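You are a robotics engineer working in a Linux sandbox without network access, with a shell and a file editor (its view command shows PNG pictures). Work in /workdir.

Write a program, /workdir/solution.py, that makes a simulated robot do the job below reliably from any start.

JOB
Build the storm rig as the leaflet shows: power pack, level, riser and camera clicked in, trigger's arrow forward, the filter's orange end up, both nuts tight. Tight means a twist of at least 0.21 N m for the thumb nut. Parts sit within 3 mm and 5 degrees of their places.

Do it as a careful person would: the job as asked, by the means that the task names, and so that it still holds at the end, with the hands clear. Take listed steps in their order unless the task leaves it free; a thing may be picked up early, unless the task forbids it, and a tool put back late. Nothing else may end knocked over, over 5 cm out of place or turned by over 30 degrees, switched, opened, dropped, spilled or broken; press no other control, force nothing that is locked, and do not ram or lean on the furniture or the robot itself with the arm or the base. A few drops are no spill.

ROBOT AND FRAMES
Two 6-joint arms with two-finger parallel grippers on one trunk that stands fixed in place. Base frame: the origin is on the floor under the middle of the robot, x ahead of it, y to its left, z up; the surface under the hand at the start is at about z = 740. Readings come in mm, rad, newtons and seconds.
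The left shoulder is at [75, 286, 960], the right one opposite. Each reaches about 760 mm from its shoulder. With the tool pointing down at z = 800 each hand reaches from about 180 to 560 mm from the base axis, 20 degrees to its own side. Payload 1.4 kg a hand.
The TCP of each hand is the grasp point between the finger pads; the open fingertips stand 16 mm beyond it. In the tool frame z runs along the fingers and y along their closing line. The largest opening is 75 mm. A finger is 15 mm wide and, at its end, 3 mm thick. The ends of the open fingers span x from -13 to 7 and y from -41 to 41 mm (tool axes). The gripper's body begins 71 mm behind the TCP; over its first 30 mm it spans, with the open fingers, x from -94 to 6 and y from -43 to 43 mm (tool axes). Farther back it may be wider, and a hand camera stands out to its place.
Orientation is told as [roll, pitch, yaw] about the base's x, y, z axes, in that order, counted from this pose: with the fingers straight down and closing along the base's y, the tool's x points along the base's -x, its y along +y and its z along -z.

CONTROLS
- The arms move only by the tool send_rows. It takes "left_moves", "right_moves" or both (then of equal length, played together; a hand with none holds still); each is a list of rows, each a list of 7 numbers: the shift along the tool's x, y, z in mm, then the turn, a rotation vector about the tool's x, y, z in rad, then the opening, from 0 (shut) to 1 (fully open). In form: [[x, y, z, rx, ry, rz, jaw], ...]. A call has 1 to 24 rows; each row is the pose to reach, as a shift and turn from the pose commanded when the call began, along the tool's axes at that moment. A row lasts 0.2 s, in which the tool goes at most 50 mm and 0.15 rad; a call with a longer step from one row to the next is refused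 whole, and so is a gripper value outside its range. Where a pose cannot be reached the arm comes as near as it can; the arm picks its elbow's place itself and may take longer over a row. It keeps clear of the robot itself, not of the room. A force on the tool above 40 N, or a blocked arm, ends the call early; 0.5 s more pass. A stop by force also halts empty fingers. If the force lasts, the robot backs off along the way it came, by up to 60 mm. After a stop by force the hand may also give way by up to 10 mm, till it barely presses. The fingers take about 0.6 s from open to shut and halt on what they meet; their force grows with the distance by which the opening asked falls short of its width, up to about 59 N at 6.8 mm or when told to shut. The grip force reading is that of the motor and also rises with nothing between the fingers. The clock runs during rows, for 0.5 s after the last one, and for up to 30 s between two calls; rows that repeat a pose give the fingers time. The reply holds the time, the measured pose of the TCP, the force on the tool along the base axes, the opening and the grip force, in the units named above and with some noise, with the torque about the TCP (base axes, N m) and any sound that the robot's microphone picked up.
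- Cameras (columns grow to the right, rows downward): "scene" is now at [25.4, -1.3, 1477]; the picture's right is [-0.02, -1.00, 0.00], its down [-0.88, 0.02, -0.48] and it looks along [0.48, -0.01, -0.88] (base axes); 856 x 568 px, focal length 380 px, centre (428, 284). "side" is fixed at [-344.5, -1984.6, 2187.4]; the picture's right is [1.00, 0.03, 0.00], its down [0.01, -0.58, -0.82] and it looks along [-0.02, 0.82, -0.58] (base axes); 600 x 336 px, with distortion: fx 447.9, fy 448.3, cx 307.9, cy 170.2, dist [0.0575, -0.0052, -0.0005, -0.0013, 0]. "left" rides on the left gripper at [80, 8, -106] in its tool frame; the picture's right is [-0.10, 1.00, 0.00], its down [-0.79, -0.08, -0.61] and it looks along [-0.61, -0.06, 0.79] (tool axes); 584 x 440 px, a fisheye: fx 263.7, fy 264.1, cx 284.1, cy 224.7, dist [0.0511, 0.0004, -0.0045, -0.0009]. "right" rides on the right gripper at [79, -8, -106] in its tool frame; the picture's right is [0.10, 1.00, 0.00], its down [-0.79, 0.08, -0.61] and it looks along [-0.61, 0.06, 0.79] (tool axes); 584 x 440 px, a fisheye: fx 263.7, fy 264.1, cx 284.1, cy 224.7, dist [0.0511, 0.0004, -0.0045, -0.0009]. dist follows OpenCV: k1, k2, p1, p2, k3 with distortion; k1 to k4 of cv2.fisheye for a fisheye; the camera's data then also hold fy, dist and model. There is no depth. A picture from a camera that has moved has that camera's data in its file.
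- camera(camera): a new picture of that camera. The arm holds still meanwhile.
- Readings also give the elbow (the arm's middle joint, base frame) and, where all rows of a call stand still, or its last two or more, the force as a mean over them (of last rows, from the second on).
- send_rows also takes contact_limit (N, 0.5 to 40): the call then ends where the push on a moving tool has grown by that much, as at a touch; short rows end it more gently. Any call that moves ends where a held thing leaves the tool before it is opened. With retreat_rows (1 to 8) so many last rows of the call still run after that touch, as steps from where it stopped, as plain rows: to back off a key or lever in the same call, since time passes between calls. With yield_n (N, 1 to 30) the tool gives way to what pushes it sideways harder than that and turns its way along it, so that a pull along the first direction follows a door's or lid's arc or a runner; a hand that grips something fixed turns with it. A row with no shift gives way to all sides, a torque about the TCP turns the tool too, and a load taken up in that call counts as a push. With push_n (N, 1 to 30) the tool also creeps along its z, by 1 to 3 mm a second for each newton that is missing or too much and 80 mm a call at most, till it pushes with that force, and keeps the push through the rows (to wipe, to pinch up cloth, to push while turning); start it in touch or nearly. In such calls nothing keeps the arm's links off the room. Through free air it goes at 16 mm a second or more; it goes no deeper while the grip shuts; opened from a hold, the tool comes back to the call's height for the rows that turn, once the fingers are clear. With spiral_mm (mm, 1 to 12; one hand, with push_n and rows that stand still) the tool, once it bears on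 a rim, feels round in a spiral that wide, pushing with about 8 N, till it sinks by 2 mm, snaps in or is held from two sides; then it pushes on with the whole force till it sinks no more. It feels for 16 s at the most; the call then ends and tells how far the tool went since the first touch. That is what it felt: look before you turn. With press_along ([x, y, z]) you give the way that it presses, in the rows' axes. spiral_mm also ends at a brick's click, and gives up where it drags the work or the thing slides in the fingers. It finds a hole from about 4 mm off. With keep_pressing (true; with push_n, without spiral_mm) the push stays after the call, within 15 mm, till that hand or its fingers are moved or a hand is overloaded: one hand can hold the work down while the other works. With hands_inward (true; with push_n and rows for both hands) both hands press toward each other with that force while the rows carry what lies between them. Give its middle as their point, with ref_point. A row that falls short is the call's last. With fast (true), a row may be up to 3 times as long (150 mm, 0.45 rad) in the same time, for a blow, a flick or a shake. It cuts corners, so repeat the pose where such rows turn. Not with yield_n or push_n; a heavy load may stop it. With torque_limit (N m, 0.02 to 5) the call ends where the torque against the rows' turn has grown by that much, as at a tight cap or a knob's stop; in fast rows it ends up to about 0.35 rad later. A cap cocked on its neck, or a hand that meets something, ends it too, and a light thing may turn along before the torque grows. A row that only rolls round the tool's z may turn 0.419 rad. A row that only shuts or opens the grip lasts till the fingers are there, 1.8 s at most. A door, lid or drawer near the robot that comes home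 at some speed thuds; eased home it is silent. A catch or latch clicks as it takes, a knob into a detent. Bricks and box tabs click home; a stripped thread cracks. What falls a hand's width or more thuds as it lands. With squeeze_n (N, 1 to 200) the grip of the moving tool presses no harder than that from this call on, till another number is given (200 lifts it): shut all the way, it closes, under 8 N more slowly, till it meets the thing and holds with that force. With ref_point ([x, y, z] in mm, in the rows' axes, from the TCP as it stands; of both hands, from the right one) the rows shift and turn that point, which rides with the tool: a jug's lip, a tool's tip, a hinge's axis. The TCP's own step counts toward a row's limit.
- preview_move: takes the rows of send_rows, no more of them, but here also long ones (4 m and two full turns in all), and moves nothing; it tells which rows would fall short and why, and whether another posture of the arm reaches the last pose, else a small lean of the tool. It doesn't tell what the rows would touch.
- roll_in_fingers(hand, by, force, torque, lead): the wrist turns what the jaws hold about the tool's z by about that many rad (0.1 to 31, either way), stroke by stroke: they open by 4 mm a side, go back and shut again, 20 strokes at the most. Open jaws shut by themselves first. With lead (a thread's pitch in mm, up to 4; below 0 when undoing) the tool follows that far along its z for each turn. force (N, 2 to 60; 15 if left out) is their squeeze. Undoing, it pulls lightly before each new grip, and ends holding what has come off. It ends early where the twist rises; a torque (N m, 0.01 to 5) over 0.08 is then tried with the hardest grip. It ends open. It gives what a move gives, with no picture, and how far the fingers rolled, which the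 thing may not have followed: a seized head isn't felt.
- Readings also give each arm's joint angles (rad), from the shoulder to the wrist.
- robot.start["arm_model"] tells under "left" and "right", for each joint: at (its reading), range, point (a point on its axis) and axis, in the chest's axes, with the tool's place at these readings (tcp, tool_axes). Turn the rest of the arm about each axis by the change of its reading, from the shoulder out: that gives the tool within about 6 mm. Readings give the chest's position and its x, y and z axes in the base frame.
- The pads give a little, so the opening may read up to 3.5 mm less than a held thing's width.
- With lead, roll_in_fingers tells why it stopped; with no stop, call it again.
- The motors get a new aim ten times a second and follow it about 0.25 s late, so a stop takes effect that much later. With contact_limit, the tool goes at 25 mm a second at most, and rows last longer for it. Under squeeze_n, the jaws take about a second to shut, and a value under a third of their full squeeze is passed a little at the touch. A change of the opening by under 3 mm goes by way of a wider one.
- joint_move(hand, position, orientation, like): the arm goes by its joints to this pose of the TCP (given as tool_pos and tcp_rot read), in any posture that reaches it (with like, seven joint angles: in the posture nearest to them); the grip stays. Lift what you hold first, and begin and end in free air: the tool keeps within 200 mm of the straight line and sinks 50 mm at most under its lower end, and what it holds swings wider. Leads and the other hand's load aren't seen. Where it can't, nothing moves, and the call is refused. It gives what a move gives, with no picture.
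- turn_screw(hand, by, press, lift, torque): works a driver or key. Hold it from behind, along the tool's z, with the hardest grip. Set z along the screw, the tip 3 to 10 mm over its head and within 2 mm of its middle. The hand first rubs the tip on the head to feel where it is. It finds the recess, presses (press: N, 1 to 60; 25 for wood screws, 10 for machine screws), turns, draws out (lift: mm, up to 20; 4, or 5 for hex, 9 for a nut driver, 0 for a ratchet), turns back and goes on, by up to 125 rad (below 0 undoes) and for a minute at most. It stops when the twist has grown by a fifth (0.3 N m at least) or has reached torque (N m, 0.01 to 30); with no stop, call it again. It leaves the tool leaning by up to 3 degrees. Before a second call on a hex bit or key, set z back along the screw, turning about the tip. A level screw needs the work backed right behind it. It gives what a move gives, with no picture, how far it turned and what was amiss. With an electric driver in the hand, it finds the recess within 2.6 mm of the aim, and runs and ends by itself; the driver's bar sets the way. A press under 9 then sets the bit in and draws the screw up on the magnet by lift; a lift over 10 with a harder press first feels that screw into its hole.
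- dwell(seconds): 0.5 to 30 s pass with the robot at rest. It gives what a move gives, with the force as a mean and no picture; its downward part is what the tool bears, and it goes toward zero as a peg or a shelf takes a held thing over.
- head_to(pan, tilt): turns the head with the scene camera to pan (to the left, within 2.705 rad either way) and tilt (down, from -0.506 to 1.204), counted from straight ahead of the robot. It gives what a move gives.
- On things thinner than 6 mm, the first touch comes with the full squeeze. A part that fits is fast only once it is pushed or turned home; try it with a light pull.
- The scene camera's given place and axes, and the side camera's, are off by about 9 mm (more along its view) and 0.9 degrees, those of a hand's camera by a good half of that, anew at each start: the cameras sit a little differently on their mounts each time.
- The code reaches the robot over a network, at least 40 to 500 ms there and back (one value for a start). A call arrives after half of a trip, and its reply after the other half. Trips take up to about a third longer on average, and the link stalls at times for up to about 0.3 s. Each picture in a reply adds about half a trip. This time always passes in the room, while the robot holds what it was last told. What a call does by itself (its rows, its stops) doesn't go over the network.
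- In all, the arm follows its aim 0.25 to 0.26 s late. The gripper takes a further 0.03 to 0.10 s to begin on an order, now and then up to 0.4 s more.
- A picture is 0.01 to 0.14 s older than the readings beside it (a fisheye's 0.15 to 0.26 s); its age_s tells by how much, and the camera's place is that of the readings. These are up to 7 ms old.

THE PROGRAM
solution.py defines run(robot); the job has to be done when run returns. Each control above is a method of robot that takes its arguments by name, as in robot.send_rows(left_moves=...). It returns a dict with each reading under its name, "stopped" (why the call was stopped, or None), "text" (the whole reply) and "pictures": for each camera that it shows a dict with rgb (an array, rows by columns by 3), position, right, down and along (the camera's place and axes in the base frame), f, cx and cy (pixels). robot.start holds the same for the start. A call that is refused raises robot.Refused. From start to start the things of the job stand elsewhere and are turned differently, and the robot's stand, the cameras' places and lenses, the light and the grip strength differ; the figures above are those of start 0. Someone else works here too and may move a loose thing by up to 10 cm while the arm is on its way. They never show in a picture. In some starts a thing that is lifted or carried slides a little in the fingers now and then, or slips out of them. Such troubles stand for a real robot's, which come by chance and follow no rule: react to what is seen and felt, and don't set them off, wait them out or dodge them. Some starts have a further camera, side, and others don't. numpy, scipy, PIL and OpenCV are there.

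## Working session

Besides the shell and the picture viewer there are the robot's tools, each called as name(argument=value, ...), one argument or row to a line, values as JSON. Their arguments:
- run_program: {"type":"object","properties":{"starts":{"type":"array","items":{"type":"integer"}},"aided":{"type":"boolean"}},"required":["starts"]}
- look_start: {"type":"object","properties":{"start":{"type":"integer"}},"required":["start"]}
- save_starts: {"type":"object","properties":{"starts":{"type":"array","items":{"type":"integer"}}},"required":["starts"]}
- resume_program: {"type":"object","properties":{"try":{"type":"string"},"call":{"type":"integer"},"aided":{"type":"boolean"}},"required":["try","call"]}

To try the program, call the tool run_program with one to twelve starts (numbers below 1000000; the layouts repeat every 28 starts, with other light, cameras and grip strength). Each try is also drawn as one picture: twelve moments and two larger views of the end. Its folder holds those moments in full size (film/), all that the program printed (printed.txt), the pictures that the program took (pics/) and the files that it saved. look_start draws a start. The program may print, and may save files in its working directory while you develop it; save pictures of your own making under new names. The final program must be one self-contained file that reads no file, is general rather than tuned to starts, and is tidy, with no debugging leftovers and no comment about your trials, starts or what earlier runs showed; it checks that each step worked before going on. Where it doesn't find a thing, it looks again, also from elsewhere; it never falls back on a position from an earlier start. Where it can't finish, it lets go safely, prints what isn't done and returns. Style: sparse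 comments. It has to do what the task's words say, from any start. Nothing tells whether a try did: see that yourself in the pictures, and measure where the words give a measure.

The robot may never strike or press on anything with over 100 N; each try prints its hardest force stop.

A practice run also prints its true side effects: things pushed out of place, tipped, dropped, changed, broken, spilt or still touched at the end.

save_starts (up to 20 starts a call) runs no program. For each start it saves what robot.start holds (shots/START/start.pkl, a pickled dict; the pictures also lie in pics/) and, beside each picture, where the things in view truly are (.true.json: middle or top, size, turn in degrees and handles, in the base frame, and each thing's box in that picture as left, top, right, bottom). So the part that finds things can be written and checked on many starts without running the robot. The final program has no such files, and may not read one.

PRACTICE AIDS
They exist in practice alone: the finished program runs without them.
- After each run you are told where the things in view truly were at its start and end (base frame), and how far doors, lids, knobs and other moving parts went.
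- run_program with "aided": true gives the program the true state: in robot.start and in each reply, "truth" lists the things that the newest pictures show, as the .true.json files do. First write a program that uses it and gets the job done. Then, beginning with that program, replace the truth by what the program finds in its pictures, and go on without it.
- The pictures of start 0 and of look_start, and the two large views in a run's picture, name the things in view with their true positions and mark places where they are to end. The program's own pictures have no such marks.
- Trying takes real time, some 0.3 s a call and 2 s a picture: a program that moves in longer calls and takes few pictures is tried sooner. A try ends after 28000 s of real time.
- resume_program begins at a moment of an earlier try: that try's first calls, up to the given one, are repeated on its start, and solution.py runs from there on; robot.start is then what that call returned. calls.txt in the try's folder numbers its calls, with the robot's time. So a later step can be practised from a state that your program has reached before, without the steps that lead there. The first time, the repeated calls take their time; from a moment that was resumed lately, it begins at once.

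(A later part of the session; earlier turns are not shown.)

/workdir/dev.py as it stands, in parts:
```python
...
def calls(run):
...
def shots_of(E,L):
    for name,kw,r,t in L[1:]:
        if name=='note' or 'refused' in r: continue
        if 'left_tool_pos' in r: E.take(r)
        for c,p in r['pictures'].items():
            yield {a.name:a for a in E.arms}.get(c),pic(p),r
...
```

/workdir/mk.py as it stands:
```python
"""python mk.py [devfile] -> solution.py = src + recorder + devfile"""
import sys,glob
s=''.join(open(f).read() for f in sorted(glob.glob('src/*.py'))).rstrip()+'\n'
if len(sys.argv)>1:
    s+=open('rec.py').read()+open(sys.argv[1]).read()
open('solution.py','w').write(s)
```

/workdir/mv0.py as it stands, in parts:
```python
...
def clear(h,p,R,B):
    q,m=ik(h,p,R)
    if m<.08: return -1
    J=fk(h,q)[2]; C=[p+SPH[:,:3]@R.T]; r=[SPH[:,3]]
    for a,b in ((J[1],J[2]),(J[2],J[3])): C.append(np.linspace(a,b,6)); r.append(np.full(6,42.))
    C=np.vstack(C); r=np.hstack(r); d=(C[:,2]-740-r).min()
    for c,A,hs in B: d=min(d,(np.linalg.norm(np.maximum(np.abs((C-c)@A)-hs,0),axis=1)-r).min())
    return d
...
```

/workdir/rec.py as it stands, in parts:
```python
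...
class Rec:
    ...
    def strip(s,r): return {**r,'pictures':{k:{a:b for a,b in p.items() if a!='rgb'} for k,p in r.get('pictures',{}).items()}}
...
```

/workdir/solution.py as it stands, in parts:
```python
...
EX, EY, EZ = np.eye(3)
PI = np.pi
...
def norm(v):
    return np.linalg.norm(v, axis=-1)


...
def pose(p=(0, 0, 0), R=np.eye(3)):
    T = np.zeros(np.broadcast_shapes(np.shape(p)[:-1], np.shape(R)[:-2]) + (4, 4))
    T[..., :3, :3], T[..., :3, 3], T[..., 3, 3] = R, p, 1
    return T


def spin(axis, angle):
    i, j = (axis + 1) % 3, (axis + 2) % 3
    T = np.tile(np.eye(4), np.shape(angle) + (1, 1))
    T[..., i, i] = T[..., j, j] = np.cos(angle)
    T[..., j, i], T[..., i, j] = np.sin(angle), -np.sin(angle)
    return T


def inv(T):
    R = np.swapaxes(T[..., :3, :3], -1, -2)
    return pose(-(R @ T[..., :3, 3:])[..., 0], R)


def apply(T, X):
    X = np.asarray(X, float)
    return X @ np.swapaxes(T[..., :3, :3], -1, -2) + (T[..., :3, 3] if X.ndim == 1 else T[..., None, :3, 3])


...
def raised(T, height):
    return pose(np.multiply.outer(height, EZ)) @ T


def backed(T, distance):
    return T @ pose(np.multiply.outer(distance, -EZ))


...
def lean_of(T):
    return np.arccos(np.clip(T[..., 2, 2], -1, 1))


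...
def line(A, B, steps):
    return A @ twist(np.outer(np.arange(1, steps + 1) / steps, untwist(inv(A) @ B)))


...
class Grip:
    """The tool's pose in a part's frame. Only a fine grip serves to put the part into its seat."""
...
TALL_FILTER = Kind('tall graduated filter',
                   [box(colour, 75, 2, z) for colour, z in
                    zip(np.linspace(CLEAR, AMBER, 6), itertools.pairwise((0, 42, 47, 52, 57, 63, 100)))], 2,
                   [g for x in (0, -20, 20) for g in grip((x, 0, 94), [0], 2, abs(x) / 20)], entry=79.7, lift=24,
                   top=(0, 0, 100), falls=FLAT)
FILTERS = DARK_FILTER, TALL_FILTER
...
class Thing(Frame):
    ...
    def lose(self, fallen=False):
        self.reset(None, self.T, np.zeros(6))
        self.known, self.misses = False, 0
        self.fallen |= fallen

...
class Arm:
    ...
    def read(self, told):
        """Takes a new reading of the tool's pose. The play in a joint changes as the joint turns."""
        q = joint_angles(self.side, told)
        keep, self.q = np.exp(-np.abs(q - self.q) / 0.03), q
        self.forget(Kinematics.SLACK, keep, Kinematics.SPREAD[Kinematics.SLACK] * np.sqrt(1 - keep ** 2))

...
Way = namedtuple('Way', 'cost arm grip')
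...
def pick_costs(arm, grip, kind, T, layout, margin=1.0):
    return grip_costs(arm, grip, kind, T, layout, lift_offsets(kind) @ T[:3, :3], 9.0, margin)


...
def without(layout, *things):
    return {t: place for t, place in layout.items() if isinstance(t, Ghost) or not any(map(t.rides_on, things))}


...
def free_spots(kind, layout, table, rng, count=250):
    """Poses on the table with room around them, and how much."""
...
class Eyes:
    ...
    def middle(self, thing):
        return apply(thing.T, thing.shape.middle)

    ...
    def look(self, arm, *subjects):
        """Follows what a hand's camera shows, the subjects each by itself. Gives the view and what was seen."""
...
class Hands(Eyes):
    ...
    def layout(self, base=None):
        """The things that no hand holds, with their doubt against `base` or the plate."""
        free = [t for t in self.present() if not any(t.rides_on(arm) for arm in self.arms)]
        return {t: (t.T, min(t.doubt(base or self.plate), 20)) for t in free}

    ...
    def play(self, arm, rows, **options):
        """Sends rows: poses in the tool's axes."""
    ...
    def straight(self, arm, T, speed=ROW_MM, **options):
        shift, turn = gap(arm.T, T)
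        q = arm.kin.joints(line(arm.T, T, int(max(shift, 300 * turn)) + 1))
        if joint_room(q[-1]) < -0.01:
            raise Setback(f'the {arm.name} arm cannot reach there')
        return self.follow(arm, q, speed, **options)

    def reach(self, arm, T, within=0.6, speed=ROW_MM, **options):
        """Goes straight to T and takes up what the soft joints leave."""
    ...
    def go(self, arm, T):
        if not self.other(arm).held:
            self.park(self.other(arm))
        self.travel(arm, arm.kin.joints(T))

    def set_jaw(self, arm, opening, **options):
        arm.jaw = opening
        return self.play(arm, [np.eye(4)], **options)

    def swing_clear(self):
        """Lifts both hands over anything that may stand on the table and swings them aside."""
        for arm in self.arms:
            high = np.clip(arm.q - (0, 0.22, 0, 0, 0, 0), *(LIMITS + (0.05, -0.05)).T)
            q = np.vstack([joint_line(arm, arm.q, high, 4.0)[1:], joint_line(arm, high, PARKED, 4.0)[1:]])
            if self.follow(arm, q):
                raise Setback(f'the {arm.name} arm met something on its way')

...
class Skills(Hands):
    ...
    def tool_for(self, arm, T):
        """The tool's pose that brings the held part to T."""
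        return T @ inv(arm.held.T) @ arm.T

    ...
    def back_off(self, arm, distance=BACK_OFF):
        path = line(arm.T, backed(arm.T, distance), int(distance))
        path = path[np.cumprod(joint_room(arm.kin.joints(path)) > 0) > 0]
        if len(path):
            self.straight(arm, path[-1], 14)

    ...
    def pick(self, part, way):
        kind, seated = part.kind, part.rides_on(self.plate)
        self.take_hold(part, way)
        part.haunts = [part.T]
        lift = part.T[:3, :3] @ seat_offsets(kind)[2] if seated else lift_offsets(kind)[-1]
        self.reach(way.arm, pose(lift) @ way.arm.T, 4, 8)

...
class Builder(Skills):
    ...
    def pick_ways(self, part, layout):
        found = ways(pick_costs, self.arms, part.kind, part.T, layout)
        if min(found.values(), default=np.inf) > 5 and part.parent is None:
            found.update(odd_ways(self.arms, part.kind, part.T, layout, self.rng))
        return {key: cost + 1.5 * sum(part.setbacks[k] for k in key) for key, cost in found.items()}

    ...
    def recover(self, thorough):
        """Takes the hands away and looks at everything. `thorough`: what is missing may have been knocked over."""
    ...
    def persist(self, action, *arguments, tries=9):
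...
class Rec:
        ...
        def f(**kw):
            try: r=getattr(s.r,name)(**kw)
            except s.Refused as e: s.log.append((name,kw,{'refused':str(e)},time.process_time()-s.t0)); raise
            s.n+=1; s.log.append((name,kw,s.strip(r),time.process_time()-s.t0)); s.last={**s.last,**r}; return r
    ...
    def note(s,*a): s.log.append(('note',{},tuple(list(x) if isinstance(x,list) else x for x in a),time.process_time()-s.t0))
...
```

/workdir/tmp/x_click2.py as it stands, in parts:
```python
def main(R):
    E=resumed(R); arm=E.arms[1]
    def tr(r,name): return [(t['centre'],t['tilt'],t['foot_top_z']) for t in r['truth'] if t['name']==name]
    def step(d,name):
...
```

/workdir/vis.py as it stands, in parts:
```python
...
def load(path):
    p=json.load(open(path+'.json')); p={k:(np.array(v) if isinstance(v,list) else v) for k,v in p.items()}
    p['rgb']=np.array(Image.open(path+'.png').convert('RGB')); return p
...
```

```bash
cd /workdir && cat > tmp/x_flat.py <<'EOF'
def edge_grips(kind):
    turns = np.arange(0, 4, 1 + (kind is TALL_FILTER)) * PI / 2
    T = pose(kind.shape.middle + EY, np.roll(np.eye(3), 1, 1)) @ spin(2, turns) @ pose((0.4, 0, -16))
    return [Grip(t, 75, False, 3) for t in T]
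def tr(R,E,arm,f,tag):
    r=R.camera(camera=arm.name); R.note(tag,[(t['centre'],t['yaw'],t['tilt'],t['foot_top_z']) for t in r['truth'] if t['name']==f.kind.name],apply(arm.T,[[0,37.5,16],[0,-37.5,16]]).ravel(),arm.opening)
def main(R):
    E=Builder(R); E.swing_clear(); E.persist(E.tour)
    v=int(abs(R.start['left_tool_pos'][0])*10)
    kind=FILTERS[v%2]; f=[t for t in E.things if t.kind is kind][0]
    found=E.pick_ways(f,without(E.layout(f),f)); arm,g=min(found,key=found.get); E.pick(f,Way(0,arm,g))
    spots,room=free_spots(kind,kind.rests[0],E.layout(),E.table,E.rng,600); best=[]
    for S,rm in zip(spots,room):
        H=S@spin(0,-1.0 if S[2,1]>0 else 1.0); H=H if H[2,2]>0 else S@spin(0,1.0 if S[2,1]>0 else -1.0); H=raised(H,6)
        d=min(norm(S[:2,3]-(60,y)) for y in (-300,300))
        if rm>25 and d<430:
            c=pick_costs(arm,g,kind,H,E.layout()); best.append((c.min()-rm/30,H@kind.twins[c.argmin()]))
            if len(best)>60: break
    H=min(best,key=lambda b:b[0])[1]; E.go(arm,E.tool_for(arm,raised(H,25))); E.reach(arm,E.tool_for(arm,H),3,8)
    arm.held=None; E.set_jaw(arm,40); E.back_off(arm,70); f.haunts=[]; f.lose(fallen=True); E.attempt=None
    for trial in range(4):
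        E.recover(False); R.note('pose',f.known,E.middle(f),np.degrees(lean_of(f.T)))
        lay=without(E.layout(f),f); found={(a,g):pick_costs(a,g,kind,raised(f.T,3),lay) for a in E.arms for g in edge_grips(kind)}
        arm,g=min(found,key=lambda k:found[k].min()); c=found[arm,g]; assert np.isfinite(c.min()),'no edge grip'
        hold=kind.twins[c.argmin()]@g.T; arm.jaw=75; arm.grip=g
        mode=(v//2+trial)%4; force=(6,12)[trial//2%2]; sq=(200,15)[trial%2]; R.note('TRIAL',kind.name,'mode',mode,'force',force,'squeeze',sq)
        E.go(arm,backed(f.T@hold,55)); E.look(arm,f); E.reach(arm,backed(f.T@hold,16),1.5,8); E.look(arm,f)
        A=pose((0,37.5,16)); roll=(0.07,0.12,0.07,0.07)[mode]; T=f.T@hold@pose((0,3,0))@A@spin(0,roll)@inv(A)
        E.reach(arm,raised(T,6),.9,4); E.straight(arm,raised(T,-4),2,contact_limit=3); tr(R,E,arm,f,'down')
        if mode==2:
            E.reach(arm,raised(arm.T,0.5),.4,2); E.play(arm,np.vstack([line(np.eye(4),pose((0,-8,0)),6),[pose((0,-8,0))]*2]))
        else: E.play(arm,line(np.eye(4),pose((0,-8,0)),8),push_n=2)
        tr(R,E,arm,f,'pushed')
        rows=A@spin(0,-np.linspace(0.01,roll+0.02,9))@inv(A)
        if mode==3: rows=pose(np.outer(np.linspace(0,1,9),(0,-4,0)))@rows
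        E.play(arm,rows,push_n=force); tr(R,E,arm,f,'rolled')
        E.set_jaw(arm,0,squeeze_n=sq); E.play(arm,[np.eye(4)]*4); tr(R,E,arm,f,'shut')
        E.reach(arm,raised(arm.T,25),4,5); tr(R,E,arm,f,'lifted'); R.note('RESULT',arm.opening)
        if arm.opening>60:
            E.reach(arm,arm.T@spin(1,0.4),4,20); E.reach(arm,arm.T@spin(1,-0.4),4,20); tr(R,E,arm,f,'swung')
            E.reach(arm,raised(arm.T,-18),3,5)
        E.set_jaw(arm,75); E.reach(arm,raised(arm.T,30),4,10); tr(R,E,arm,f,'left')
        f.haunts=[f.T]; f.lose(fallen=True); f.not_at.clear()
EOF
python mk.py tmp/x_flat.py && python -c "
import ast;ast.parse(open('solution.py').read())" && cat > tmp/q.py <<'EOF'
exec(open('dev.py').read()); s=open('tmp/x_flat.py').read(); exec(s[:s.index('def tr(')])
for K in FILTERS:
    for g in edge_grips(K): 
        for tw in K.twins: print((K.rests[0]@tw@g.T)[:3].round(2).tolist())
EOF
python tmp/q.py
```

```text
[[1.0, 0.0, 0.0, 0.4], [0.0, -1.0, 0.0, -0.0], [0.0, -0.0, -1.0, 17.0]]
[[1.0, 0.0, -0.0, 0.4], [0.0, 1.0, 0.0, -0.0], [0.0, -0.0, 1.0, -15.0]]
[[0.0, -1.0, 0.0, 0.0], [-1.0, -0.0, 0.0, -0.4], [-0.0, -0.0, -1.0, 17.0]]
[[0.0, -1.0, -0.0, 0.0], [1.0, 0.0, 0.0, 0.4], [-0.0, -0.0, 1.0, -15.0]]
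[[-1.0, -0.0, 0.0, -0.4], [-0.0, 1.0, 0.0, -0.0], [-0.0, 0.0, -1.0, 17.0]]
[[-1.0, -0.0, -0.0, -0.4], [0.0, -1.0, 0.0, -0.0], [-0.0, 0.0, 1.0, -15.0]]
[[-0.0, 1.0, 0.0, 0.0], [1.0, 0.0, 0.0, 0.4], [0.0, 0.0, -1.0, 17.0]]
[[-0.0, 1.0, -0.0, 0.0], [-1.0, -0.0, 0.0, -0.4], [0.0, 0.0, 1.0, -15.0]]
[[1.0, 0.0, 0.0, 0.4], [0.0, -1.0, 0.0, -0.0], [0.0, -0.0, -1.0, 17.0]]
[[1.0, 0.0, -0.0, 0.4], [0.0, 1.0, 0.0, -0.0], [0.0, -0.0, 1.0, -15.0]]
[[-1.0, -0.0, 0.0, -0.4], [-0.0, 1.0, 0.0, -0.0], [-0.0, 0.0, -1.0, 17.0]]
[[-1.0, -0.0, -0.0, -0.4], [0.0, -1.0, 0.0, -0.0], [-0.0, 0.0, 1.0, -15.0]]
```

```bash
cd /workdir && sed -i 's/pose(kind.shape.middle + EY, /pose((0, 1, kind.shape.middle[2]), /' tmp/x_flat.py && python mk.py tmp/x_flat.py && python tmp/q.py | head -1
```

```text
[[1.0, 0.0, 0.0, 0.4], [0.0, -1.0, 0.0, -0.0], [0.0, -0.0, -1.0, 16.0]]
```

run_program(
  starts=[0,1,2,3,4,5,6,7,8,9,10,11],
  aided=true,
)

```text
start 0: the program ran to its end; ended at 312 s after 146 calls; force stops 0; side effects: none; picture: runs/032_start0/film.png
truly, at the start (base frame, mm): ground plate middle [381.0, -42.0, 760.0], turned -95.0 degrees; lightning trigger middle [240.0, -184.0, 755.0], turned 68.0 degrees; filter holder middle [346.0, -419.0, 781.0], turned -78.0 degrees; square dark filter middle [414.0, -430.0, 782.0], turned -90.0 degrees; tall graduated filter middle [455.0, -430.0, 795.0], turned -90.0 degrees; round weight middle [693.0, 200.0, 748.0], turned -71.0 degrees; round weight middle [562.0, -13.0, 748.0], turned 179.0 degrees; roof post middle [505.0, 370.0, 847.0], turned -90.0 degrees; roof post middle [505.0, 300.0, 847.0], turned -90.0 degrees; rain roof middle [352.0, 261.0, 752.0], turned -88.0 degrees; camera riser middle [569.0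, -380.0, 766.0], turned 99.0 degrees; power pack middle [575.0, -196.0, 760.0], turned -81.0 degrees; bubble level middle [235.0, -101.0, 750.0], turned -37.0 degrees; silver camera middle [446.0, -267.0, 788.0], turned 100.0 degrees; thumb nut middle [501.0, 212.0, 747.0], turned 5.0 degrees; thumb nut middle [238.0, 5.0, 747.0], turned -110.0 degrees
truly, at the end (base frame, mm): ground plate middle [381.0, -42.0, 760.0], turned -95.0 degrees; lightning trigger middle [240.0, -184.0, 755.0], turned 68.0 degrees; filter holder middle [346.0, -419.0, 781.0], turned -78.0 degrees; square dark filter middle [414.0, -430.0, 782.0], turned -90.0 degrees; tall graduated filter middle [363.0, -530.0, 741.0], turned -115.0 degrees; round weight middle [693.0, 200.0, 748.0], turned -71.0 degrees; round weight middle [562.0, -13.0, 748.0], turned 179.0 degrees; roof post middle [505.0, 370.0, 847.0], turned -90.0 degrees; roof post middle [505.0, 300.0, 847.0], turned -90.0 degrees; rain roof middle [352.0, 261.0, 752.0], turned -88.0 degrees; camera riser middle [569.0, -380.0, 766.0], turned 99.0 degrees; power pack middle [575.0, -196.0, 760.0], turned -81.0 degrees; bubble level middle [235.0, -101.0, 750.0], turned -37.0 degrees; silver camera middle [446.0, -267.0, 788.0], turned 100.0 degrees; thumb nut middle [501.0, 212.0, 747.0], turned 5.0 degrees; thumb nut middle [238.0, 5.0, 747.0], turned -110.0 degrees
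cpu 65 calls 146 ['(\'CRASH\', \'Traceback (most recent call last):\\n  File "solution.py", line 2849, in run\\n    try: main(R)\\n         ~~~~^^^\\n  File "solution.py", line 2935, in main\\n    arm,g=min(found,key=lambda k:f']

start 1: the program ran to its end; ended at 382 s after 167 calls; force stops 0; side effects: none; picture: runs/032_start1/film.png
truly, at the start (base frame, mm): ground plate middle [353.0, -58.0, 760.0], turned -91.0 degrees; lightning trigger middle [566.0, -385.0, 755.0], turned 86.0 degrees; filter holder middle [254.0, -511.0, 781.0], turned -28.0 degrees; square dark filter middle [364.0, -480.0, 782.0], turned -90.0 degrees; tall graduated filter middle [405.0, -480.0, 795.0], turned -90.0 degrees; round weight middle [325.0, 385.0, 748.0], turned -135.0 degrees; round weight middle [584.0, 238.0, 748.0], turned -103.0 degrees; roof post middle [455.0, 320.0, 847.0], turned -90.0 degrees; roof post middle [455.0, 250.0, 847.0], turned -90.0 degrees; rain roof middle [295.0, 212.0, 752.0], turned 158.0 degrees; camera riser middle [219.0, -316.0, 766.0], turned 125.0 degrees; power pack middle [489.0, -217.0, 760.0], turned -119.0 degrees; bubble level middle [494.0, -5.0, 750.0], turned -119.0 degrees; silver camera middle [360.0, -301.0, 788.0], turned -91.0 degrees; thumb nut middle [200.0, 56.0, 747.0], turned -87.0 degrees; thumb nut middle [294.0, -447.0, 747.0], turned -77.0 degrees
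truly, at the end (base frame, mm): ground plate middle [353.0, -58.0, 760.0], turned -91.0 degrees; lightning trigger middle [566.0, -385.0, 755.0], turned 86.0 degrees; filter holder middle [254.0, -511.0, 781.0], turned -28.0 degrees; square dark filter middle [316.0, -616.0, 741.0], turned 5.0 degrees; tall graduated filter middle [405.0, -480.0, 795.0], turned -90.0 degrees; round weight middle [325.0, 385.0, 748.0], turned -135.0 degrees; round weight middle [584.0, 238.0, 748.0], turned -103.0 degrees; roof post middle [455.0, 320.0, 847.0], turned -90.0 degrees; roof post middle [455.0, 250.0, 847.0], turned -90.0 degrees; rain roof middle [295.0, 212.0, 752.0], turned 158.0 degrees; camera riser middle [219.0, -316.0, 766.0], turned 125.0 degrees; power pack middle [489.0, -217.0, 760.0], turned -119.0 degrees; bubble level middle [494.0, -5.0, 750.0], turned -119.0 degrees; silver camera middle [360.0, -301.0, 788.0], turned -91.0 degrees; thumb nut middle [200.0, 56.0, 747.0], turned -87.0 degrees; thumb nut middle [294.0, -447.0, 747.0], turned -77.0 degrees
cpu 70 calls 167 ["('left', [([316.0, -616.0, 741.0], 5.0, 90, [740.0, 742.0])], array([ 333.2, -608.5,  796.1,  258.4, -614.2,  795.9]), 75.0)"]

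start 2: the program ran to its end; ended at 197 s after 85 calls; force stops 0; side effects: none; picture: runs/032_start2/film.png
truly, at the start (base frame, mm): ground plate middle [451.0, -119.0, 760.0], turned -92.0 degrees; lightning trigger middle [565.0, -499.0, 755.0], turned -53.0 degrees; filter holder middle [300.0, -514.0, 781.0], turned -95.0 degrees; square dark filter middle [464.0, -480.0, 782.0], turned -90.0 degrees; tall graduated filter middle [505.0, -480.0, 795.0], turned -90.0 degrees; round weight middle [623.0, 327.0, 748.0], turned -108.0 degrees; round weight middle [578.0, 85.0, 748.0], turned -102.0 degrees; roof post middle [555.0, 320.0, 847.0], turned -90.0 degrees; roof post middle [555.0, 250.0, 847.0], turned -90.0 degrees; rain roof middle [404.0, 210.0, 752.0], turned -60.0 degrees; camera riser middle [386.0, -382.0, 766.0], turned -160.0 degrees; power pack middle [644.0, -52.0, 760.0], turned 130.0 degrees; bubble level middle [316.0, -249.0, 750.0], turned -36.0 degrees; silver camera middle [603.0, -372.0, 788.0], turned -178.0 degrees; thumb nut middle [298.0, -189.0, 747.0], turned -122.0 degrees; thumb nut middle [251.0, -42.0, 747.0], turned -95.0 degrees
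truly, at the end (base frame, mm): ground plate middle [451.0, -119.0, 760.0], turned -92.0 degrees; lightning trigger middle [565.0, -499.0, 755.0], turned -53.0 degrees; filter holder middle [300.0, -514.0, 781.0], turned -95.0 degrees; square dark filter middle [464.0, -480.0, 782.0], turned -90.0 degrees; tall graduated filter middle [360.0, -578.0, 741.0], turned -45.0 degrees; round weight middle [623.0, 327.0, 748.0], turned -108.0 degrees; round weight middle [578.0, 85.0, 748.0], turned -102.0 degrees; roof post middle [555.0, 320.0, 847.0], turned -90.0 degrees; roof post middle [555.0, 250.0, 847.0], turned -90.0 degrees; rain roof middle [404.0, 210.0, 752.0], turned -60.0 degrees; camera riser middle [386.0, -382.0, 766.0], turned -160.0 degrees; power pack middle [644.0, -52.0, 760.0], turned 130.0 degrees; bubble level middle [316.0, -249.0, 750.0], turned -36.0 degrees; silver camera middle [603.0, -372.0, 788.0], turned -178.0 degrees; thumb nut middle [298.0, -189.0, 747.0], turned -122.0 degrees; thumb nut middle [251.0, -42.0, 747.0], turned -95.0 degrees
cpu 42 calls 85 ['(\'CRASH\', \'Traceback (most recent call last):\\n  File "solution.py", line 2849, in run\\n    try: main(R)\\n         ~~~~^^^\\n  File "solution.py", line 2935, in main\\n    arm,g=min(found,key=lambda k:f']

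start 3: the program ran to its end; ended at 634 s after 206 calls; force stops 0; side effects: rig grad is still touched; picture: runs/032_start3/film.png
truly, at the start (base frame, mm): ground plate middle [440.0, -218.0, 760.0], turned -84.0 degrees; lightning trigger middle [566.0, -577.0, 755.0], turned -156.0 degrees; filter holder middle [357.0, -552.0, 781.0], turned 119.0 degrees; square dark filter middle [464.0, -580.0, 782.0], turned -90.0 degrees; tall graduated filter middle [505.0, -580.0, 795.0], turned -90.0 degrees; round weight middle [523.0, 27.0, 748.0], turned 12.0 degrees; round weight middle [728.0, 122.0, 748.0], turned 169.0 degrees; roof post middle [555.0, 220.0, 847.0], turned -90.0 degrees; roof post middle [555.0, 150.0, 847.0], turned -90.0 degrees; rain roof middle [374.0, 52.0, 752.0], turned -88.0 degrees; camera riser middle [409.0, -438.0, 766.0], turned 84.0 degrees; power pack middle [604.0, -215.0, 760.0], turned 89.0 degrees; bubble level middle [584.0, -329.0, 750.0], turned -57.0 degrees; silver camera middle [528.0, -426.0, 788.0], turned 5.0 degrees; thumb nut middle [298.0, -143.0, 747.0], turned -142.0 degrees; thumb nut middle [292.0, -412.0, 747.0], turned -113.0 degrees
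truly, at the end (base frame, mm): ground plate middle [440.0, -218.0, 760.0], turned -84.0 degrees; lightning trigger middle [566.0, -577.0, 755.0], turned -156.0 degrees; filter holder middle [357.0, -552.0, 781.0], turned 119.0 degrees; square dark filter middle [464.0, -580.0, 782.0], turned -90.0 degrees; tall graduated filter middle [94.0, 490.0, 987.0], turned 175.0 degrees; round weight middle [523.0, 27.0, 748.0], turned 12.0 degrees; round weight middle [728.0, 122.0, 748.0], turned 169.0 degrees; roof post middle [562.0, 220.0, 847.0], turned -90.0 degrees; roof post middle [555.0, 150.0, 847.0], turned -90.0 degrees; rain roof middle [374.0, 52.0, 752.0], turned -88.0 degrees; camera riser middle [409.0, -438.0, 766.0], turned 84.0 degrees; power pack middle [604.0, -215.0, 760.0], turned 89.0 degrees; bubble level middle [584.0, -329.0, 750.0], turned -57.0 degrees; silver camera middle [528.0, -426.0, 788.0], turned 5.0 degrees; thumb nut middle [298.0, -143.0, 747.0], turned -142.0 degrees; thumb nut middle [292.0, -412.0, 747.0], turned -113.0 degrees
cpu 189 calls 206 ['(\'CRASH\', \'Traceback (most recent call last):\\n  File "solution.py", line 2849, in run\\n    try: main(R)\\n         ~~~~^^^\\n  File "solution.py", line 2935, in main\\n    arm,g=min(found,key=lambda k:f']

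start 4: the program ran to its end; ended at 255 s after 96 calls; force stops 0; side effects: none; picture: runs/032_start4/film.png
truly, at the start (base frame, mm): ground plate middle [421.0, -38.0, 760.0], turned -91.0 degrees; lightning trigger middle [536.0, -469.0, 755.0], turned -86.0 degrees; filter holder middle [293.0, -495.0, 781.0], turned 84.0 degrees; square dark filter middle [414.0, -430.0, 782.0], turned -90.0 degrees; tall graduated filter middle [455.0, -430.0, 795.0], turned -90.0 degrees; round weight middle [642.0, 254.0, 748.0], turned 2.0 degrees; round weight middle [598.0, 72.0, 748.0], turned 15.0 degrees; roof post middle [505.0, 370.0, 847.0], turned -90.0 degrees; roof post middle [505.0, 300.0, 847.0], turned -90.0 degrees; rain roof middle [345.0, 228.0, 752.0], turned -162.0 degrees; camera riser middle [365.0, -282.0, 766.0], turned 7.0 degrees; power pack middle [594.0, -152.0, 760.0], turned -178.0 degrees; bubble level middle [265.0, -35.0, 750.0], turned 102.0 degrees; silver camera middle [495.0, -298.0, 788.0], turned -71.0 degrees; thumb nut middle [259.0, 22.0, 747.0], turned -121.0 degrees; thumb nut middle [585.0, -39.0, 747.0], turned -63.0 degrees
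truly, at the end (base frame, mm): ground plate middle [421.0, -38.0, 760.0], turned -91.0 degrees; lightning trigger middle [536.0, -469.0, 755.0], turned -86.0 degrees; filter holder middle [293.0, -495.0, 781.0], turned 84.0 degrees; square dark filter middle [414.0, -430.0, 782.0], turned -90.0 degrees; tall graduated filter middle [286.0, -371.0, 741.0], turned 12.0 degrees; round weight middle [642.0, 254.0, 748.0], turned 2.0 degrees; round weight middle [598.0, 72.0, 748.0], turned 15.0 degrees; roof post middle [505.0, 370.0, 847.0], turned -90.0 degrees; roof post middle [505.0, 300.0, 847.0], turned -90.0 degrees; rain roof middle [345.0, 228.0, 752.0], turned -162.0 degrees; camera riser middle [365.0, -282.0, 766.0], turned 7.0 degrees; power pack middle [594.0, -152.0, 760.0], turned -178.0 degrees; bubble level middle [265.0, -35.0, 750.0], turned 102.0 degrees; silver camera middle [495.0, -298.0, 788.0], turned -71.0 degrees; thumb nut middle [259.0, 22.0, 747.0], turned -121.0 degrees; thumb nut middle [585.0, -39.0, 747.0], turned -63.0 degrees
cpu 49 calls 96 ['(\'CRASH\', \'Traceback (most recent call last):\\n  File "solution.py", line 2849, in run\\n    try: main(R)\\n         ~~~~^^^\\n  File "solution.py", line 2935, in main\\n    arm,g=min(found,key=lambda k:f']

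start 5: the program ran to its end; ended at 489 s after 198 calls; force stops 0; side effects: rig grad is still touched; picture: runs/032_start5/film.png
truly, at the start (base frame, mm): ground plate middle [454.0, -249.0, 760.0], turned -95.0 degrees; lightning trigger middle [308.0, -651.0, 755.0], turned -29.0 degrees; filter holder middle [272.0, -530.0, 781.0], turned 121.0 degrees; square dark filter middle [414.0, -630.0, 782.0], turned -90.0 degrees; tall graduated filter middle [455.0, -630.0, 795.0], turned -90.0 degrees; round weight middle [608.0, 113.0, 748.0], turned -40.0 degrees; round weight middle [624.0, -55.0, 748.0], turned -34.0 degrees; roof post middle [505.0, 170.0, 847.0], turned -90.0 degrees; roof post middle [505.0, 100.0, 847.0], turned -90.0 degrees; rain roof middle [353.0, 130.0, 752.0], turned 62.0 degrees; camera riser middle [378.0, -461.0, 766.0], turned -130.0 degrees; power pack middle [277.0, -224.0, 760.0], turned 174.0 degrees; bubble level middle [247.0, -675.0, 750.0], turned -88.0 degrees; silver camera middle [516.0, -485.0, 788.0], turned 61.0 degrees; thumb nut middle [249.0, -162.0, 747.0], turned -153.0 degrees; thumb nut middle [302.0, -348.0, 747.0], turned 137.0 degrees
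truly, at the end (base frame, mm): ground plate middle [454.0, -249.0, 760.0], turned -95.0 degrees; lightning trigger middle [308.0, -651.0, 755.0], turned -29.0 degrees; filter holder middle [272.0, -530.0, 781.0], turned 121.0 degrees; square dark filter middle [414.0, -630.0, 782.0], turned -90.0 degrees; tall graduated filter middle [290.0, -72.0, 766.0], turned 56.0 degrees; round weight middle [608.0, 113.0, 748.0], turned -40.0 degrees; round weight middle [624.0, -55.0, 748.0], turned -34.0 degrees; roof post middle [505.0, 170.0, 847.0], turned -90.0 degrees; roof post middle [505.0, 100.0, 847.0], turned -90.0 degrees; rain roof middle [373.0, 218.0, 752.0], turned 62.0 degrees; camera riser middle [378.0, -461.0, 766.0], turned -130.0 degrees; power pack middle [277.0, -224.0, 760.0], turned 174.0 degrees; bubble level middle [247.0, -675.0, 750.0], turned -88.0 degrees; silver camera middle [516.0, -485.0, 788.0], turned 61.0 degrees; thumb nut middle [249.0, -162.0, 747.0], turned -153.0 degrees; thumb nut middle [302.0, -348.0, 747.0], turned 137.0 degrees
cpu 84 calls 198 ["('CRASH', ('the left arm cannot reach there',))"]

start 6: the program ran to its end; ended at 682 s after 222 calls; force stops 0; side effects: rig dark is still touched; picture: runs/032_start6/film.png
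truly, at the start (base frame, mm): ground plate middle [518.0, -23.0, 760.0], turned -115.0 degrees; lightning trigger middle [330.0, -255.0, 755.0], turned 34.0 degrees; filter holder middle [552.0, -481.0, 781.0], turned 0.0 degrees; square dark filter middle [464.0, -380.0, 782.0], turned -90.0 degrees; tall graduated filter middle [505.0, -380.0, 795.0], turned -90.0 degrees; round weight middle [669.0, 264.0, 748.0], turned 43.0 degrees; round weight middle [674.0, 426.0, 748.0], turned 68.0 degrees; roof post middle [555.0, 420.0, 847.0], turned -90.0 degrees; roof post middle [555.0, 350.0, 847.0], turned -90.0 degrees; rain roof middle [413.0, 362.0, 752.0], turned -72.0 degrees; camera riser middle [324.0, -351.0, 766.0], turned -84.0 degrees; power pack middle [593.0, -345.0, 760.0], turned 106.0 degrees; bubble level middle [332.0, -119.0, 750.0], turned 54.0 degrees; silver camera middle [460.0, -259.0, 788.0], turned 9.0 degrees; thumb nut middle [324.0, -174.0, 747.0], turned -109.0 degrees; thumb nut middle [350.0, -11.0, 747.0], turned 38.0 degrees
truly, at the end (base frame, mm): ground plate middle [518.0, -23.0, 760.0], turned -115.0 degrees; lightning trigger middle [330.0, -255.0, 755.0], turned 34.0 degrees; filter holder middle [552.0, -481.0, 781.0], turned 0.0 degrees; square dark filter middle [524.0, -59.0, 886.0], turned 80.0 degrees; tall graduated filter middle [505.0, -380.0, 795.0], turned -90.0 degrees; round weight middle [669.0, 264.0, 748.0], turned 43.0 degrees; round weight middle [674.0, 426.0, 748.0], turned 68.0 degrees; roof post middle [555.0, 420.0, 847.0], turned -90.0 degrees; roof post middle [555.0, 350.0, 847.0], turned -90.0 degrees; rain roof middle [413.0, 362.0, 752.0], turned -72.0 degrees; camera riser middle [324.0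, -351.0, 766.0], turned -84.0 degrees; power pack middle [593.0, -345.0, 760.0], turned 106.0 degrees; bubble level middle [332.0, -119.0, 750.0], turned 54.0 degrees; silver camera middle [460.0, -259.0, 788.0], turned 9.0 degrees; thumb nut middle [324.0, -174.0, 747.0], turned -109.0 degrees; thumb nut middle [350.0, -11.0, 747.0], turned 38.0 degrees
cpu 159 calls 222 ['(\'CRASH\', \'Traceback (most recent call last):\\n  File "solution.py", line 2849, in run\\n    try: main(R)\\n         ~~~~^^^\\n  File "solution.py", line 2935, in main\\n    arm,g=min(found,key=lambda k:f']

start 7: the program ran to its end; ended at 217 s after 93 calls; force stops 0; side effects: none; picture: runs/032_start7/film.png
truly, at the start (base frame, mm): ground plate middle [456.0, -106.0, 760.0], turned -90.0 degrees; lightning trigger middle [423.0, -471.0, 755.0], turned 146.0 degrees; filter holder middle [352.0, -522.0, 781.0], turned 89.0 degrees; square dark filter middle [514.0, -480.0, 782.0], turned -90.0 degrees; tall graduated filter middle [555.0, -480.0, 795.0], turned -90.0 degrees; round weight middle [619.0, 13.0, 748.0], turned -158.0 degrees; round weight middle [521.0, 352.0, 748.0], turned -175.0 degrees; roof post middle [605.0, 320.0, 847.0], turned -90.0 degrees; roof post middle [605.0, 250.0, 847.0], turned -90.0 degrees; rain roof middle [441.0, 174.0, 752.0], turned 103.0 degrees; camera riser middle [418.0, -309.0, 766.0], turned -50.0 degrees; power pack middle [668.0, -203.0, 760.0], turned 51.0 degrees; bubble level middle [504.0, -283.0, 750.0], turned 36.0 degrees; silver camera middle [645.0, -434.0, 788.0], turned 105.0 degrees; thumb nut middle [625.0, -123.0, 747.0], turned 12.0 degrees; thumb nut middle [313.0, -213.0, 747.0], turned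 112.0 degrees
truly, at the end (base frame, mm): ground plate middle [456.0, -106.0, 760.0], turned -90.0 degrees; lightning trigger middle [423.0, -471.0, 755.0], turned 146.0 degrees; filter holder middle [352.0, -522.0, 781.0], turned 89.0 degrees; square dark filter middle [359.0, -403.0, 741.0], turned -55.0 degrees; tall graduated filter middle [555.0, -480.0, 795.0], turned -90.0 degrees; round weight middle [619.0, 13.0, 748.0], turned -158.0 degrees; round weight middle [521.0, 352.0, 748.0], turned -175.0 degrees; roof post middle [605.0, 320.0, 847.0], turned -90.0 degrees; roof post middle [605.0, 250.0, 847.0], turned -90.0 degrees; rain roof middle [441.0, 174.0, 752.0], turned 103.0 degrees; camera riser middle [418.0, -309.0, 766.0], turned -50.0 degrees; power pack middle [668.0, -203.0, 760.0], turned 51.0 degrees; bubble level middle [504.0, -283.0, 750.0], turned 36.0 degrees; silver camera middle [645.0, -434.0, 788.0], turned 105.0 degrees; thumb nut middle [625.0, -123.0, 747.0], turned 12.0 degrees; thumb nut middle [313.0, -213.0, 747.0], turned 112.0 degrees
cpu 41 calls 93 ['(\'CRASH\', \'Traceback (most recent call last):\\n  File "solution.py", line 2849, in run\\n    try: main(R)\\n         ~~~~^^^\\n  File "solution.py", line 2935, in main\\n    arm,g=min(found,key=lambda k:f']

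start 8: the program ran to its end; ended at 348 s after 170 calls; force stops 0; side effects: none; picture: runs/032_start8/film.png
truly, at the start (base frame, mm): ground plate middle [355.0, -50.0, 760.0], turned -90.0 degrees; lightning trigger middle [503.0, -526.0, 755.0], turned -151.0 degrees; filter holder middle [301.0, -458.0, 781.0], turned -92.0 degrees; square dark filter middle [364.0, -430.0, 782.0], turned -90.0 degrees; tall graduated filter middle [405.0, -430.0, 795.0], turned -90.0 degrees; round weight middle [546.0, 243.0, 748.0], turned -28.0 degrees; round weight middle [360.0, 150.0, 748.0], turned 81.0 degrees; roof post middle [455.0, 370.0, 847.0], turned -90.0 degrees; roof post middle [455.0, 300.0, 847.0], turned -90.0 degrees; rain roof middle [279.0, 349.0, 752.0], turned -87.0 degrees; camera riser middle [258.0, -271.0, 766.0], turned -44.0 degrees; power pack middle [518.0, -301.0, 760.0], turned 100.0 degrees; bubble level middle [195.0, -58.0, 750.0], turned 150.0 degrees; silver camera middle [400.0, -279.0, 788.0], turned 26.0 degrees; thumb nut middle [217.0, 51.0, 747.0], turned 173.0 degrees; thumb nut middle [481.0, 42.0, 747.0], turned 0.0 degrees
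truly, at the end (base frame, mm): ground plate middle [355.0, -50.0, 760.0], turned -90.0 degrees; lightning trigger middle [503.0, -526.0, 755.0], turned -151.0 degrees; filter holder middle [301.0, -458.0, 781.0], turned -92.0 degrees; square dark filter middle [341.0, -562.0, 741.0], turned -77.0 degrees; tall graduated filter middle [405.0, -430.0, 795.0], turned -90.0 degrees; round weight middle [546.0, 243.0, 748.0], turned -28.0 degrees; round weight middle [360.0, 150.0, 748.0], turned 81.0 degrees; roof post middle [455.0, 370.0, 847.0], turned -90.0 degrees; roof post middle [455.0, 300.0, 847.0], turned -90.0 degrees; rain roof middle [279.0, 349.0, 752.0], turned -87.0 degrees; camera riser middle [258.0, -271.0, 766.0], turned -44.0 degrees; power pack middle [518.0, -301.0, 760.0], turned 100.0 degrees; bubble level middle [195.0, -58.0, 750.0], turned 150.0 degrees; silver camera middle [400.0, -279.0, 788.0], turned 26.0 degrees; thumb nut middle [217.0, 51.0, 747.0], turned 173.0 degrees; thumb nut middle [481.0, 42.0, 747.0], turned 0.0 degrees
cpu 67 calls 170 ["('left', [([341.0, -562.0, 741.0], -77.0, 90, [740.0, 742.0])], array([ 355.4, -558.9,  795.6,  282.1, -574.5,  795.3]), 74.9)"]

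start 9: the program ran to its end; ended at 359 s after 175 calls; force stops 0; side effects: rig grad is still touched; picture: runs/032_start9/film.png
truly, at the start (base frame, mm): ground plate middle [394.0, -48.0, 760.0], turned -87.0 degrees; lightning trigger middle [290.0, -456.0, 755.0], turned 101.0 degrees; filter holder middle [395.0, -249.0, 781.0], turned -62.0 degrees; square dark filter middle [414.0, -430.0, 782.0], turned -90.0 degrees; tall graduated filter middle [455.0, -430.0, 795.0], turned -90.0 degrees; round weight middle [550.0, 181.0, 748.0], turned -66.0 degrees; round weight middle [576.0, 73.0, 748.0], turned 86.0 degrees; roof post middle [505.0, 370.0, 847.0], turned -90.0 degrees; roof post middle [505.0, 300.0, 847.0], turned -90.0 degrees; rain roof middle [344.0, 285.0, 752.0], turned -71.0 degrees; camera riser middle [305.0, -271.0, 766.0], turned -102.0 degrees; power pack middle [563.0, -9.0, 760.0], turned 36.0 degrees; bubble level middle [244.0, -90.0, 750.0], turned 90.0 degrees; silver camera middle [510.0, -285.0, 788.0], turned 103.0 degrees; thumb nut middle [585.0, -89.0, 747.0], turned 78.0 degrees; thumb nut middle [235.0, -14.0, 747.0], turned 97.0 degrees
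truly, at the end (base frame, mm): ground plate middle [394.0, -48.0, 760.0], turned -87.0 degrees; lightning trigger middle [290.0, -456.0, 755.0], turned 101.0 degrees; filter holder middle [395.0, -249.0, 781.0], turned -62.0 degrees; square dark filter middle [414.0, -430.0, 782.0], turned -90.0 degrees; tall graduated filter middle [307.0, -569.0, 776.0], turned -82.0 degrees; round weight middle [550.0, 181.0, 748.0], turned -66.0 degrees; round weight middle [576.0, 73.0, 748.0], turned 86.0 degrees; roof post middle [505.0, 370.0, 847.0], turned -90.0 degrees; roof post middle [505.0, 300.0, 847.0], turned -90.0 degrees; rain roof middle [344.0, 285.0, 752.0], turned -71.0 degrees; camera riser middle [305.0, -271.0, 766.0], turned -102.0 degrees; power pack middle [563.0, -9.0, 760.0], turned 36.0 degrees; bubble level middle [244.0, -90.0, 750.0], turned 90.0 degrees; silver camera middle [510.0, -285.0, 788.0], turned 103.0 degrees; thumb nut middle [585.0, -89.0, 747.0], turned 78.0 degrees; thumb nut middle [235.0, -14.0, 747.0], turned 97.0 degrees
cpu 62 calls 175 ["('left', [([307.0, -569.0, 776.0], -82.0, 90, [775.0, 778.0])], array([ 297.7, -531.1,  777.3,  307.4, -605.5,  776.2]), 74.3)"]

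start 10: the program ran to its end; ended at 477 s after 192 calls; force stops 0; side effects: none; picture: runs/032_start10/film.png
truly, at the start (base frame, mm): ground plate middle [450.0, -172.0, 760.0], turned -90.0 degrees; lightning trigger middle [637.0, -494.0, 755.0], turned -112.0 degrees; filter holder middle [591.0, -399.0, 781.0], turned -132.0 degrees; square dark filter middle [464.0, -530.0, 782.0], turned -90.0 degrees; tall graduated filter middle [505.0, -530.0, 795.0], turned -90.0 degrees; round weight middle [614.0, -18.0, 748.0], turned -15.0 degrees; round weight middle [626.0, -125.0, 748.0], turned 110.0 degrees; roof post middle [555.0, 270.0, 847.0], turned -90.0 degrees; roof post middle [555.0, 200.0, 847.0], turned -90.0 degrees; rain roof middle [416.0, 103.0, 752.0], turned -88.0 degrees; camera riser middle [318.0, -539.0, 766.0], turned 9.0 degrees; power pack middle [599.0, -221.0, 760.0], turned -104.0 degrees; bubble level middle [258.0, -9.0, 750.0], turned 87.0 degrees; silver camera middle [372.0, -394.0, 788.0], turned 128.0 degrees; thumb nut middle [310.0, -212.0, 747.0], turned -13.0 degrees; thumb nut middle [282.0, -145.0, 747.0], turned -145.0 degrees
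truly, at the end (base frame, mm): ground plate middle [450.0, -172.0, 760.0], turned -90.0 degrees; lightning trigger middle [637.0, -494.0, 755.0], turned -112.0 degrees; filter holder middle [591.0, -399.0, 781.0], turned -132.0 degrees; square dark filter middle [364.0, 279.0, 741.0], turned -3.0 degrees; tall graduated filter middle [505.0, -530.0, 795.0], turned -90.0 degrees; round weight middle [614.0, -18.0, 748.0], turned -15.0 degrees; round weight middle [626.0, -125.0, 748.0], turned 110.0 degrees; roof post middle [555.0, 270.0, 847.0], turned -90.0 degrees; roof post middle [555.0, 200.0, 847.0], turned -90.0 degrees; rain roof middle [416.0, 103.0, 752.0], turned -88.0 degrees; camera riser middle [318.0, -539.0, 766.0], turned 9.0 degrees; power pack middle [599.0, -221.0, 760.0], turned -104.0 degrees; bubble level middle [258.0, -9.0, 750.0], turned 87.0 degrees; silver camera middle [372.0, -394.0, 788.0], turned 128.0 degrees; thumb nut middle [310.0, -212.0, 747.0], turned -13.0 degrees; thumb nut middle [282.0, -145.0, 747.0], turned -145.0 degrees
cpu 73 calls 192 ["('left', [([364.0, 279.0, 741.0], -3.0, 90, [740.0, 742.0])], array([387.9, 272.6, 796.3, 313. , 277.4, 795.8]), 75.0)"]

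start 11: the program ran to its end; ended at 142 s after 47 calls; force stops 0; side effects: none; picture: runs/032_start11/film.png
truly, at the start (base frame, mm): ground plate middle [421.0, -90.0, 760.0], turned -87.0 degrees; lightning trigger middle [276.0, -405.0, 755.0], turned 147.0 degrees; filter holder middle [322.0, -495.0, 781.0], turned -55.0 degrees; square dark filter middle [414.0, -480.0, 782.0], turned -90.0 degrees; tall graduated filter middle [455.0, -480.0, 795.0], turned -90.0 degrees; round weight middle [621.0, 128.0, 748.0], turned -52.0 degrees; round weight middle [474.0, 126.0, 748.0], turned 139.0 degrees; roof post middle [505.0, 320.0, 847.0], turned -90.0 degrees; roof post middle [505.0, 250.0, 847.0], turned -90.0 degrees; rain roof middle [357.0, 314.0, 752.0], turned 104.0 degrees; camera riser middle [270.0, -299.0, 766.0], turned 57.0 degrees; power pack middle [574.0, -88.0, 760.0], turned 175.0 degrees; bubble level middle [627.0, -244.0, 750.0], turned -145.0 degrees; silver camera middle [408.0, -327.0, 788.0], turned 42.0 degrees; thumb nut middle [273.0, 28.0, 747.0], turned -113.0 degrees; thumb nut middle [268.0, -133.0, 747.0], turned 70.0 degrees
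truly, at the end (base frame, mm): ground plate middle [421.0, -90.0, 760.0], turned -87.0 degrees; lightning trigger middle [276.0, -405.0, 755.0], turned 147.0 degrees; filter holder middle [322.0, -495.0, 781.0], turned -55.0 degrees; square dark filter middle [414.0, -480.0, 782.0], turned -90.0 degrees; tall graduated filter middle [302.0, -610.0, 741.0], turned -85.0 degrees; round weight middle [621.0, 128.0, 748.0], turned -52.0 degrees; round weight middle [474.0, 126.0, 748.0], turned 139.0 degrees; roof post middle [505.0, 320.0, 847.0], turned -90.0 degrees; roof post middle [505.0, 250.0, 847.0], turned -90.0 degrees; rain roof middle [357.0, 314.0, 752.0], turned 104.0 degrees; camera riser middle [270.0, -299.0, 766.0], turned 57.0 degrees; power pack middle [574.0, -88.0, 760.0], turned 175.0 degrees; bubble level middle [627.0, -244.0, 750.0], turned -145.0 degrees; silver camera middle [477.0, -324.0, 788.0], turned 42.0 degrees; thumb nut middle [273.0, 28.0, 747.0], turned -113.0 degrees; thumb nut middle [268.0, -133.0, 747.0], turned 70.0 degrees
cpu 43 calls 47 ['(\'CRASH\', \'Traceback (most recent call last):\\n  File "solution.py", line 2849, in run\\n    try: main(R)\\n         ~~~~^^^\\n  File "solution.py", line 2935, in main\\n    arm,g=min(found,key=lambda k:f']
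```

```bash
cd /workdir; python - <<'EOF'
import pickle,glob,numpy as np
for s in range(12):
    L=pickle.load(open(f'runs/032_start{s}/calls.pkl','rb')); o=[]
    for name,kw,r,t in L:
        if name!='note': continue
        if r[0]=='pose': o.append('|' if r[1] else '|LOST')
        if r[0]=='TRIAL': o.append(f'{r[1][0]} m{r[3]} f{r[5]} q{r[7]}')
        if r[0]=='rolled': o.append(f'z{r[2][2]-740:.1f},{r[2][5]-740:.1f}')
        if r[0] in('shut','lifted','swung','left'): o.append(f'{r[0][:2]}{r[3]:.0f}'+(f'@{r[1][0][3][0]-740:.0f}' if r[0]=='left' and r[1] else ''))
        if r[0]=='CRASH': o.append('X'+str(r[1])[-30:].strip())
    print(s,' '.join(o))
EOF
```

```text
0 | t m0 f6 q200 z1.4,0.3 sh0 li0 le75@0 | t m1 f6 q15 z3.3,1.2 sh0 li0 le75@0 | t m2 f12 q200 z0.3,-1.0 sh0 li0 le75@0 | XAssertionError: no edge grip
1 | s m2 f6 q200 z2.2,1.5 sh0 li0 le75@0 | s m3 f6 q15 z4.8,1.3 sh0 li0 le75@0 | s m0 f12 q200 z2.2,0.4 sh0 li0 le75@0 | s m1 f12 q15 z2.6,0.5 sh0 li0 le75@0
2 | t m2 f6 q200 z1.6,-0.1 sh0 li0 le74@0 | XAssertionError: no edge grip
3 | t m0 f6 q200 z2.9,1.3 sh0 li0 le75@0 | t m1 f6 q15 z0.9,-0.3 sh74 li74 sw74 le74@32 |LOST XAssertionError: no edge grip
4 | t m0 f6 q200 z2.2,0.3 sh74 li74 sw74 le75@0 | XAssertionError: no edge grip
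5 | t m1 f6 q200 z2.6,0.7 sh0 li0 le74@0 | t m2 f6 q15 z1.8,0.4 sh0 li0 le75@0 | t m3 f12 q200 z2.9,0.4 sh0 li0 le75@0 | t m0 f12 q15 z-0.4,-1.2 sh74 li74 Xleft arm cannot reach there',)
6 | s m2 f6 q200 z0.6,0.0 sh73 li73 sw73 le75@0 | s m3 f6 q15 z2.1,0.2 sh74 li74 sw74 le74@35 |LOST XAssertionError: no edge grip
7 | s m3 f6 q200 z2.4,0.8 sh74 li74 sw74 le75@0 | XAssertionError: no edge grip
8 | s m2 f6 q200 z1.2,0.3 sh74 li74 sw74 le75@0 | s m3 f6 q15 z4.6,1.6 sh0 li0 le75@0 | s m0 f12 q200 z2.4,0.4 sh0 li0 le75@0 | s m1 f12 q15 z2.8,0.3 sh0 li0 le75@0
9 | t m2 f6 q200 z1.5,0.2 sh74 li74 sw74 le75@0 | t m3 f6 q15 z2.9,1.8 sh0 li0 le75@0 | t m0 f12 q200 z2.6,0.8 sh0 li0 le75@0 | t m1 f12 q15 z0.7,-0.7 sh74 li74 sw74 le74@35
10 | s m2 f6 q200 z2.1,1.5 sh0 li0 le75@0 | s m3 f6 q15 z4.6,1.7 sh0 li0 le75@0 | s m0 f12 q200 z2.5,0.1 sh0 li0 le74@0 | s m1 f12 q15 z3.8,0.8 sh0 li0 le75@0
11 | XAssertionError: no edge grip
```

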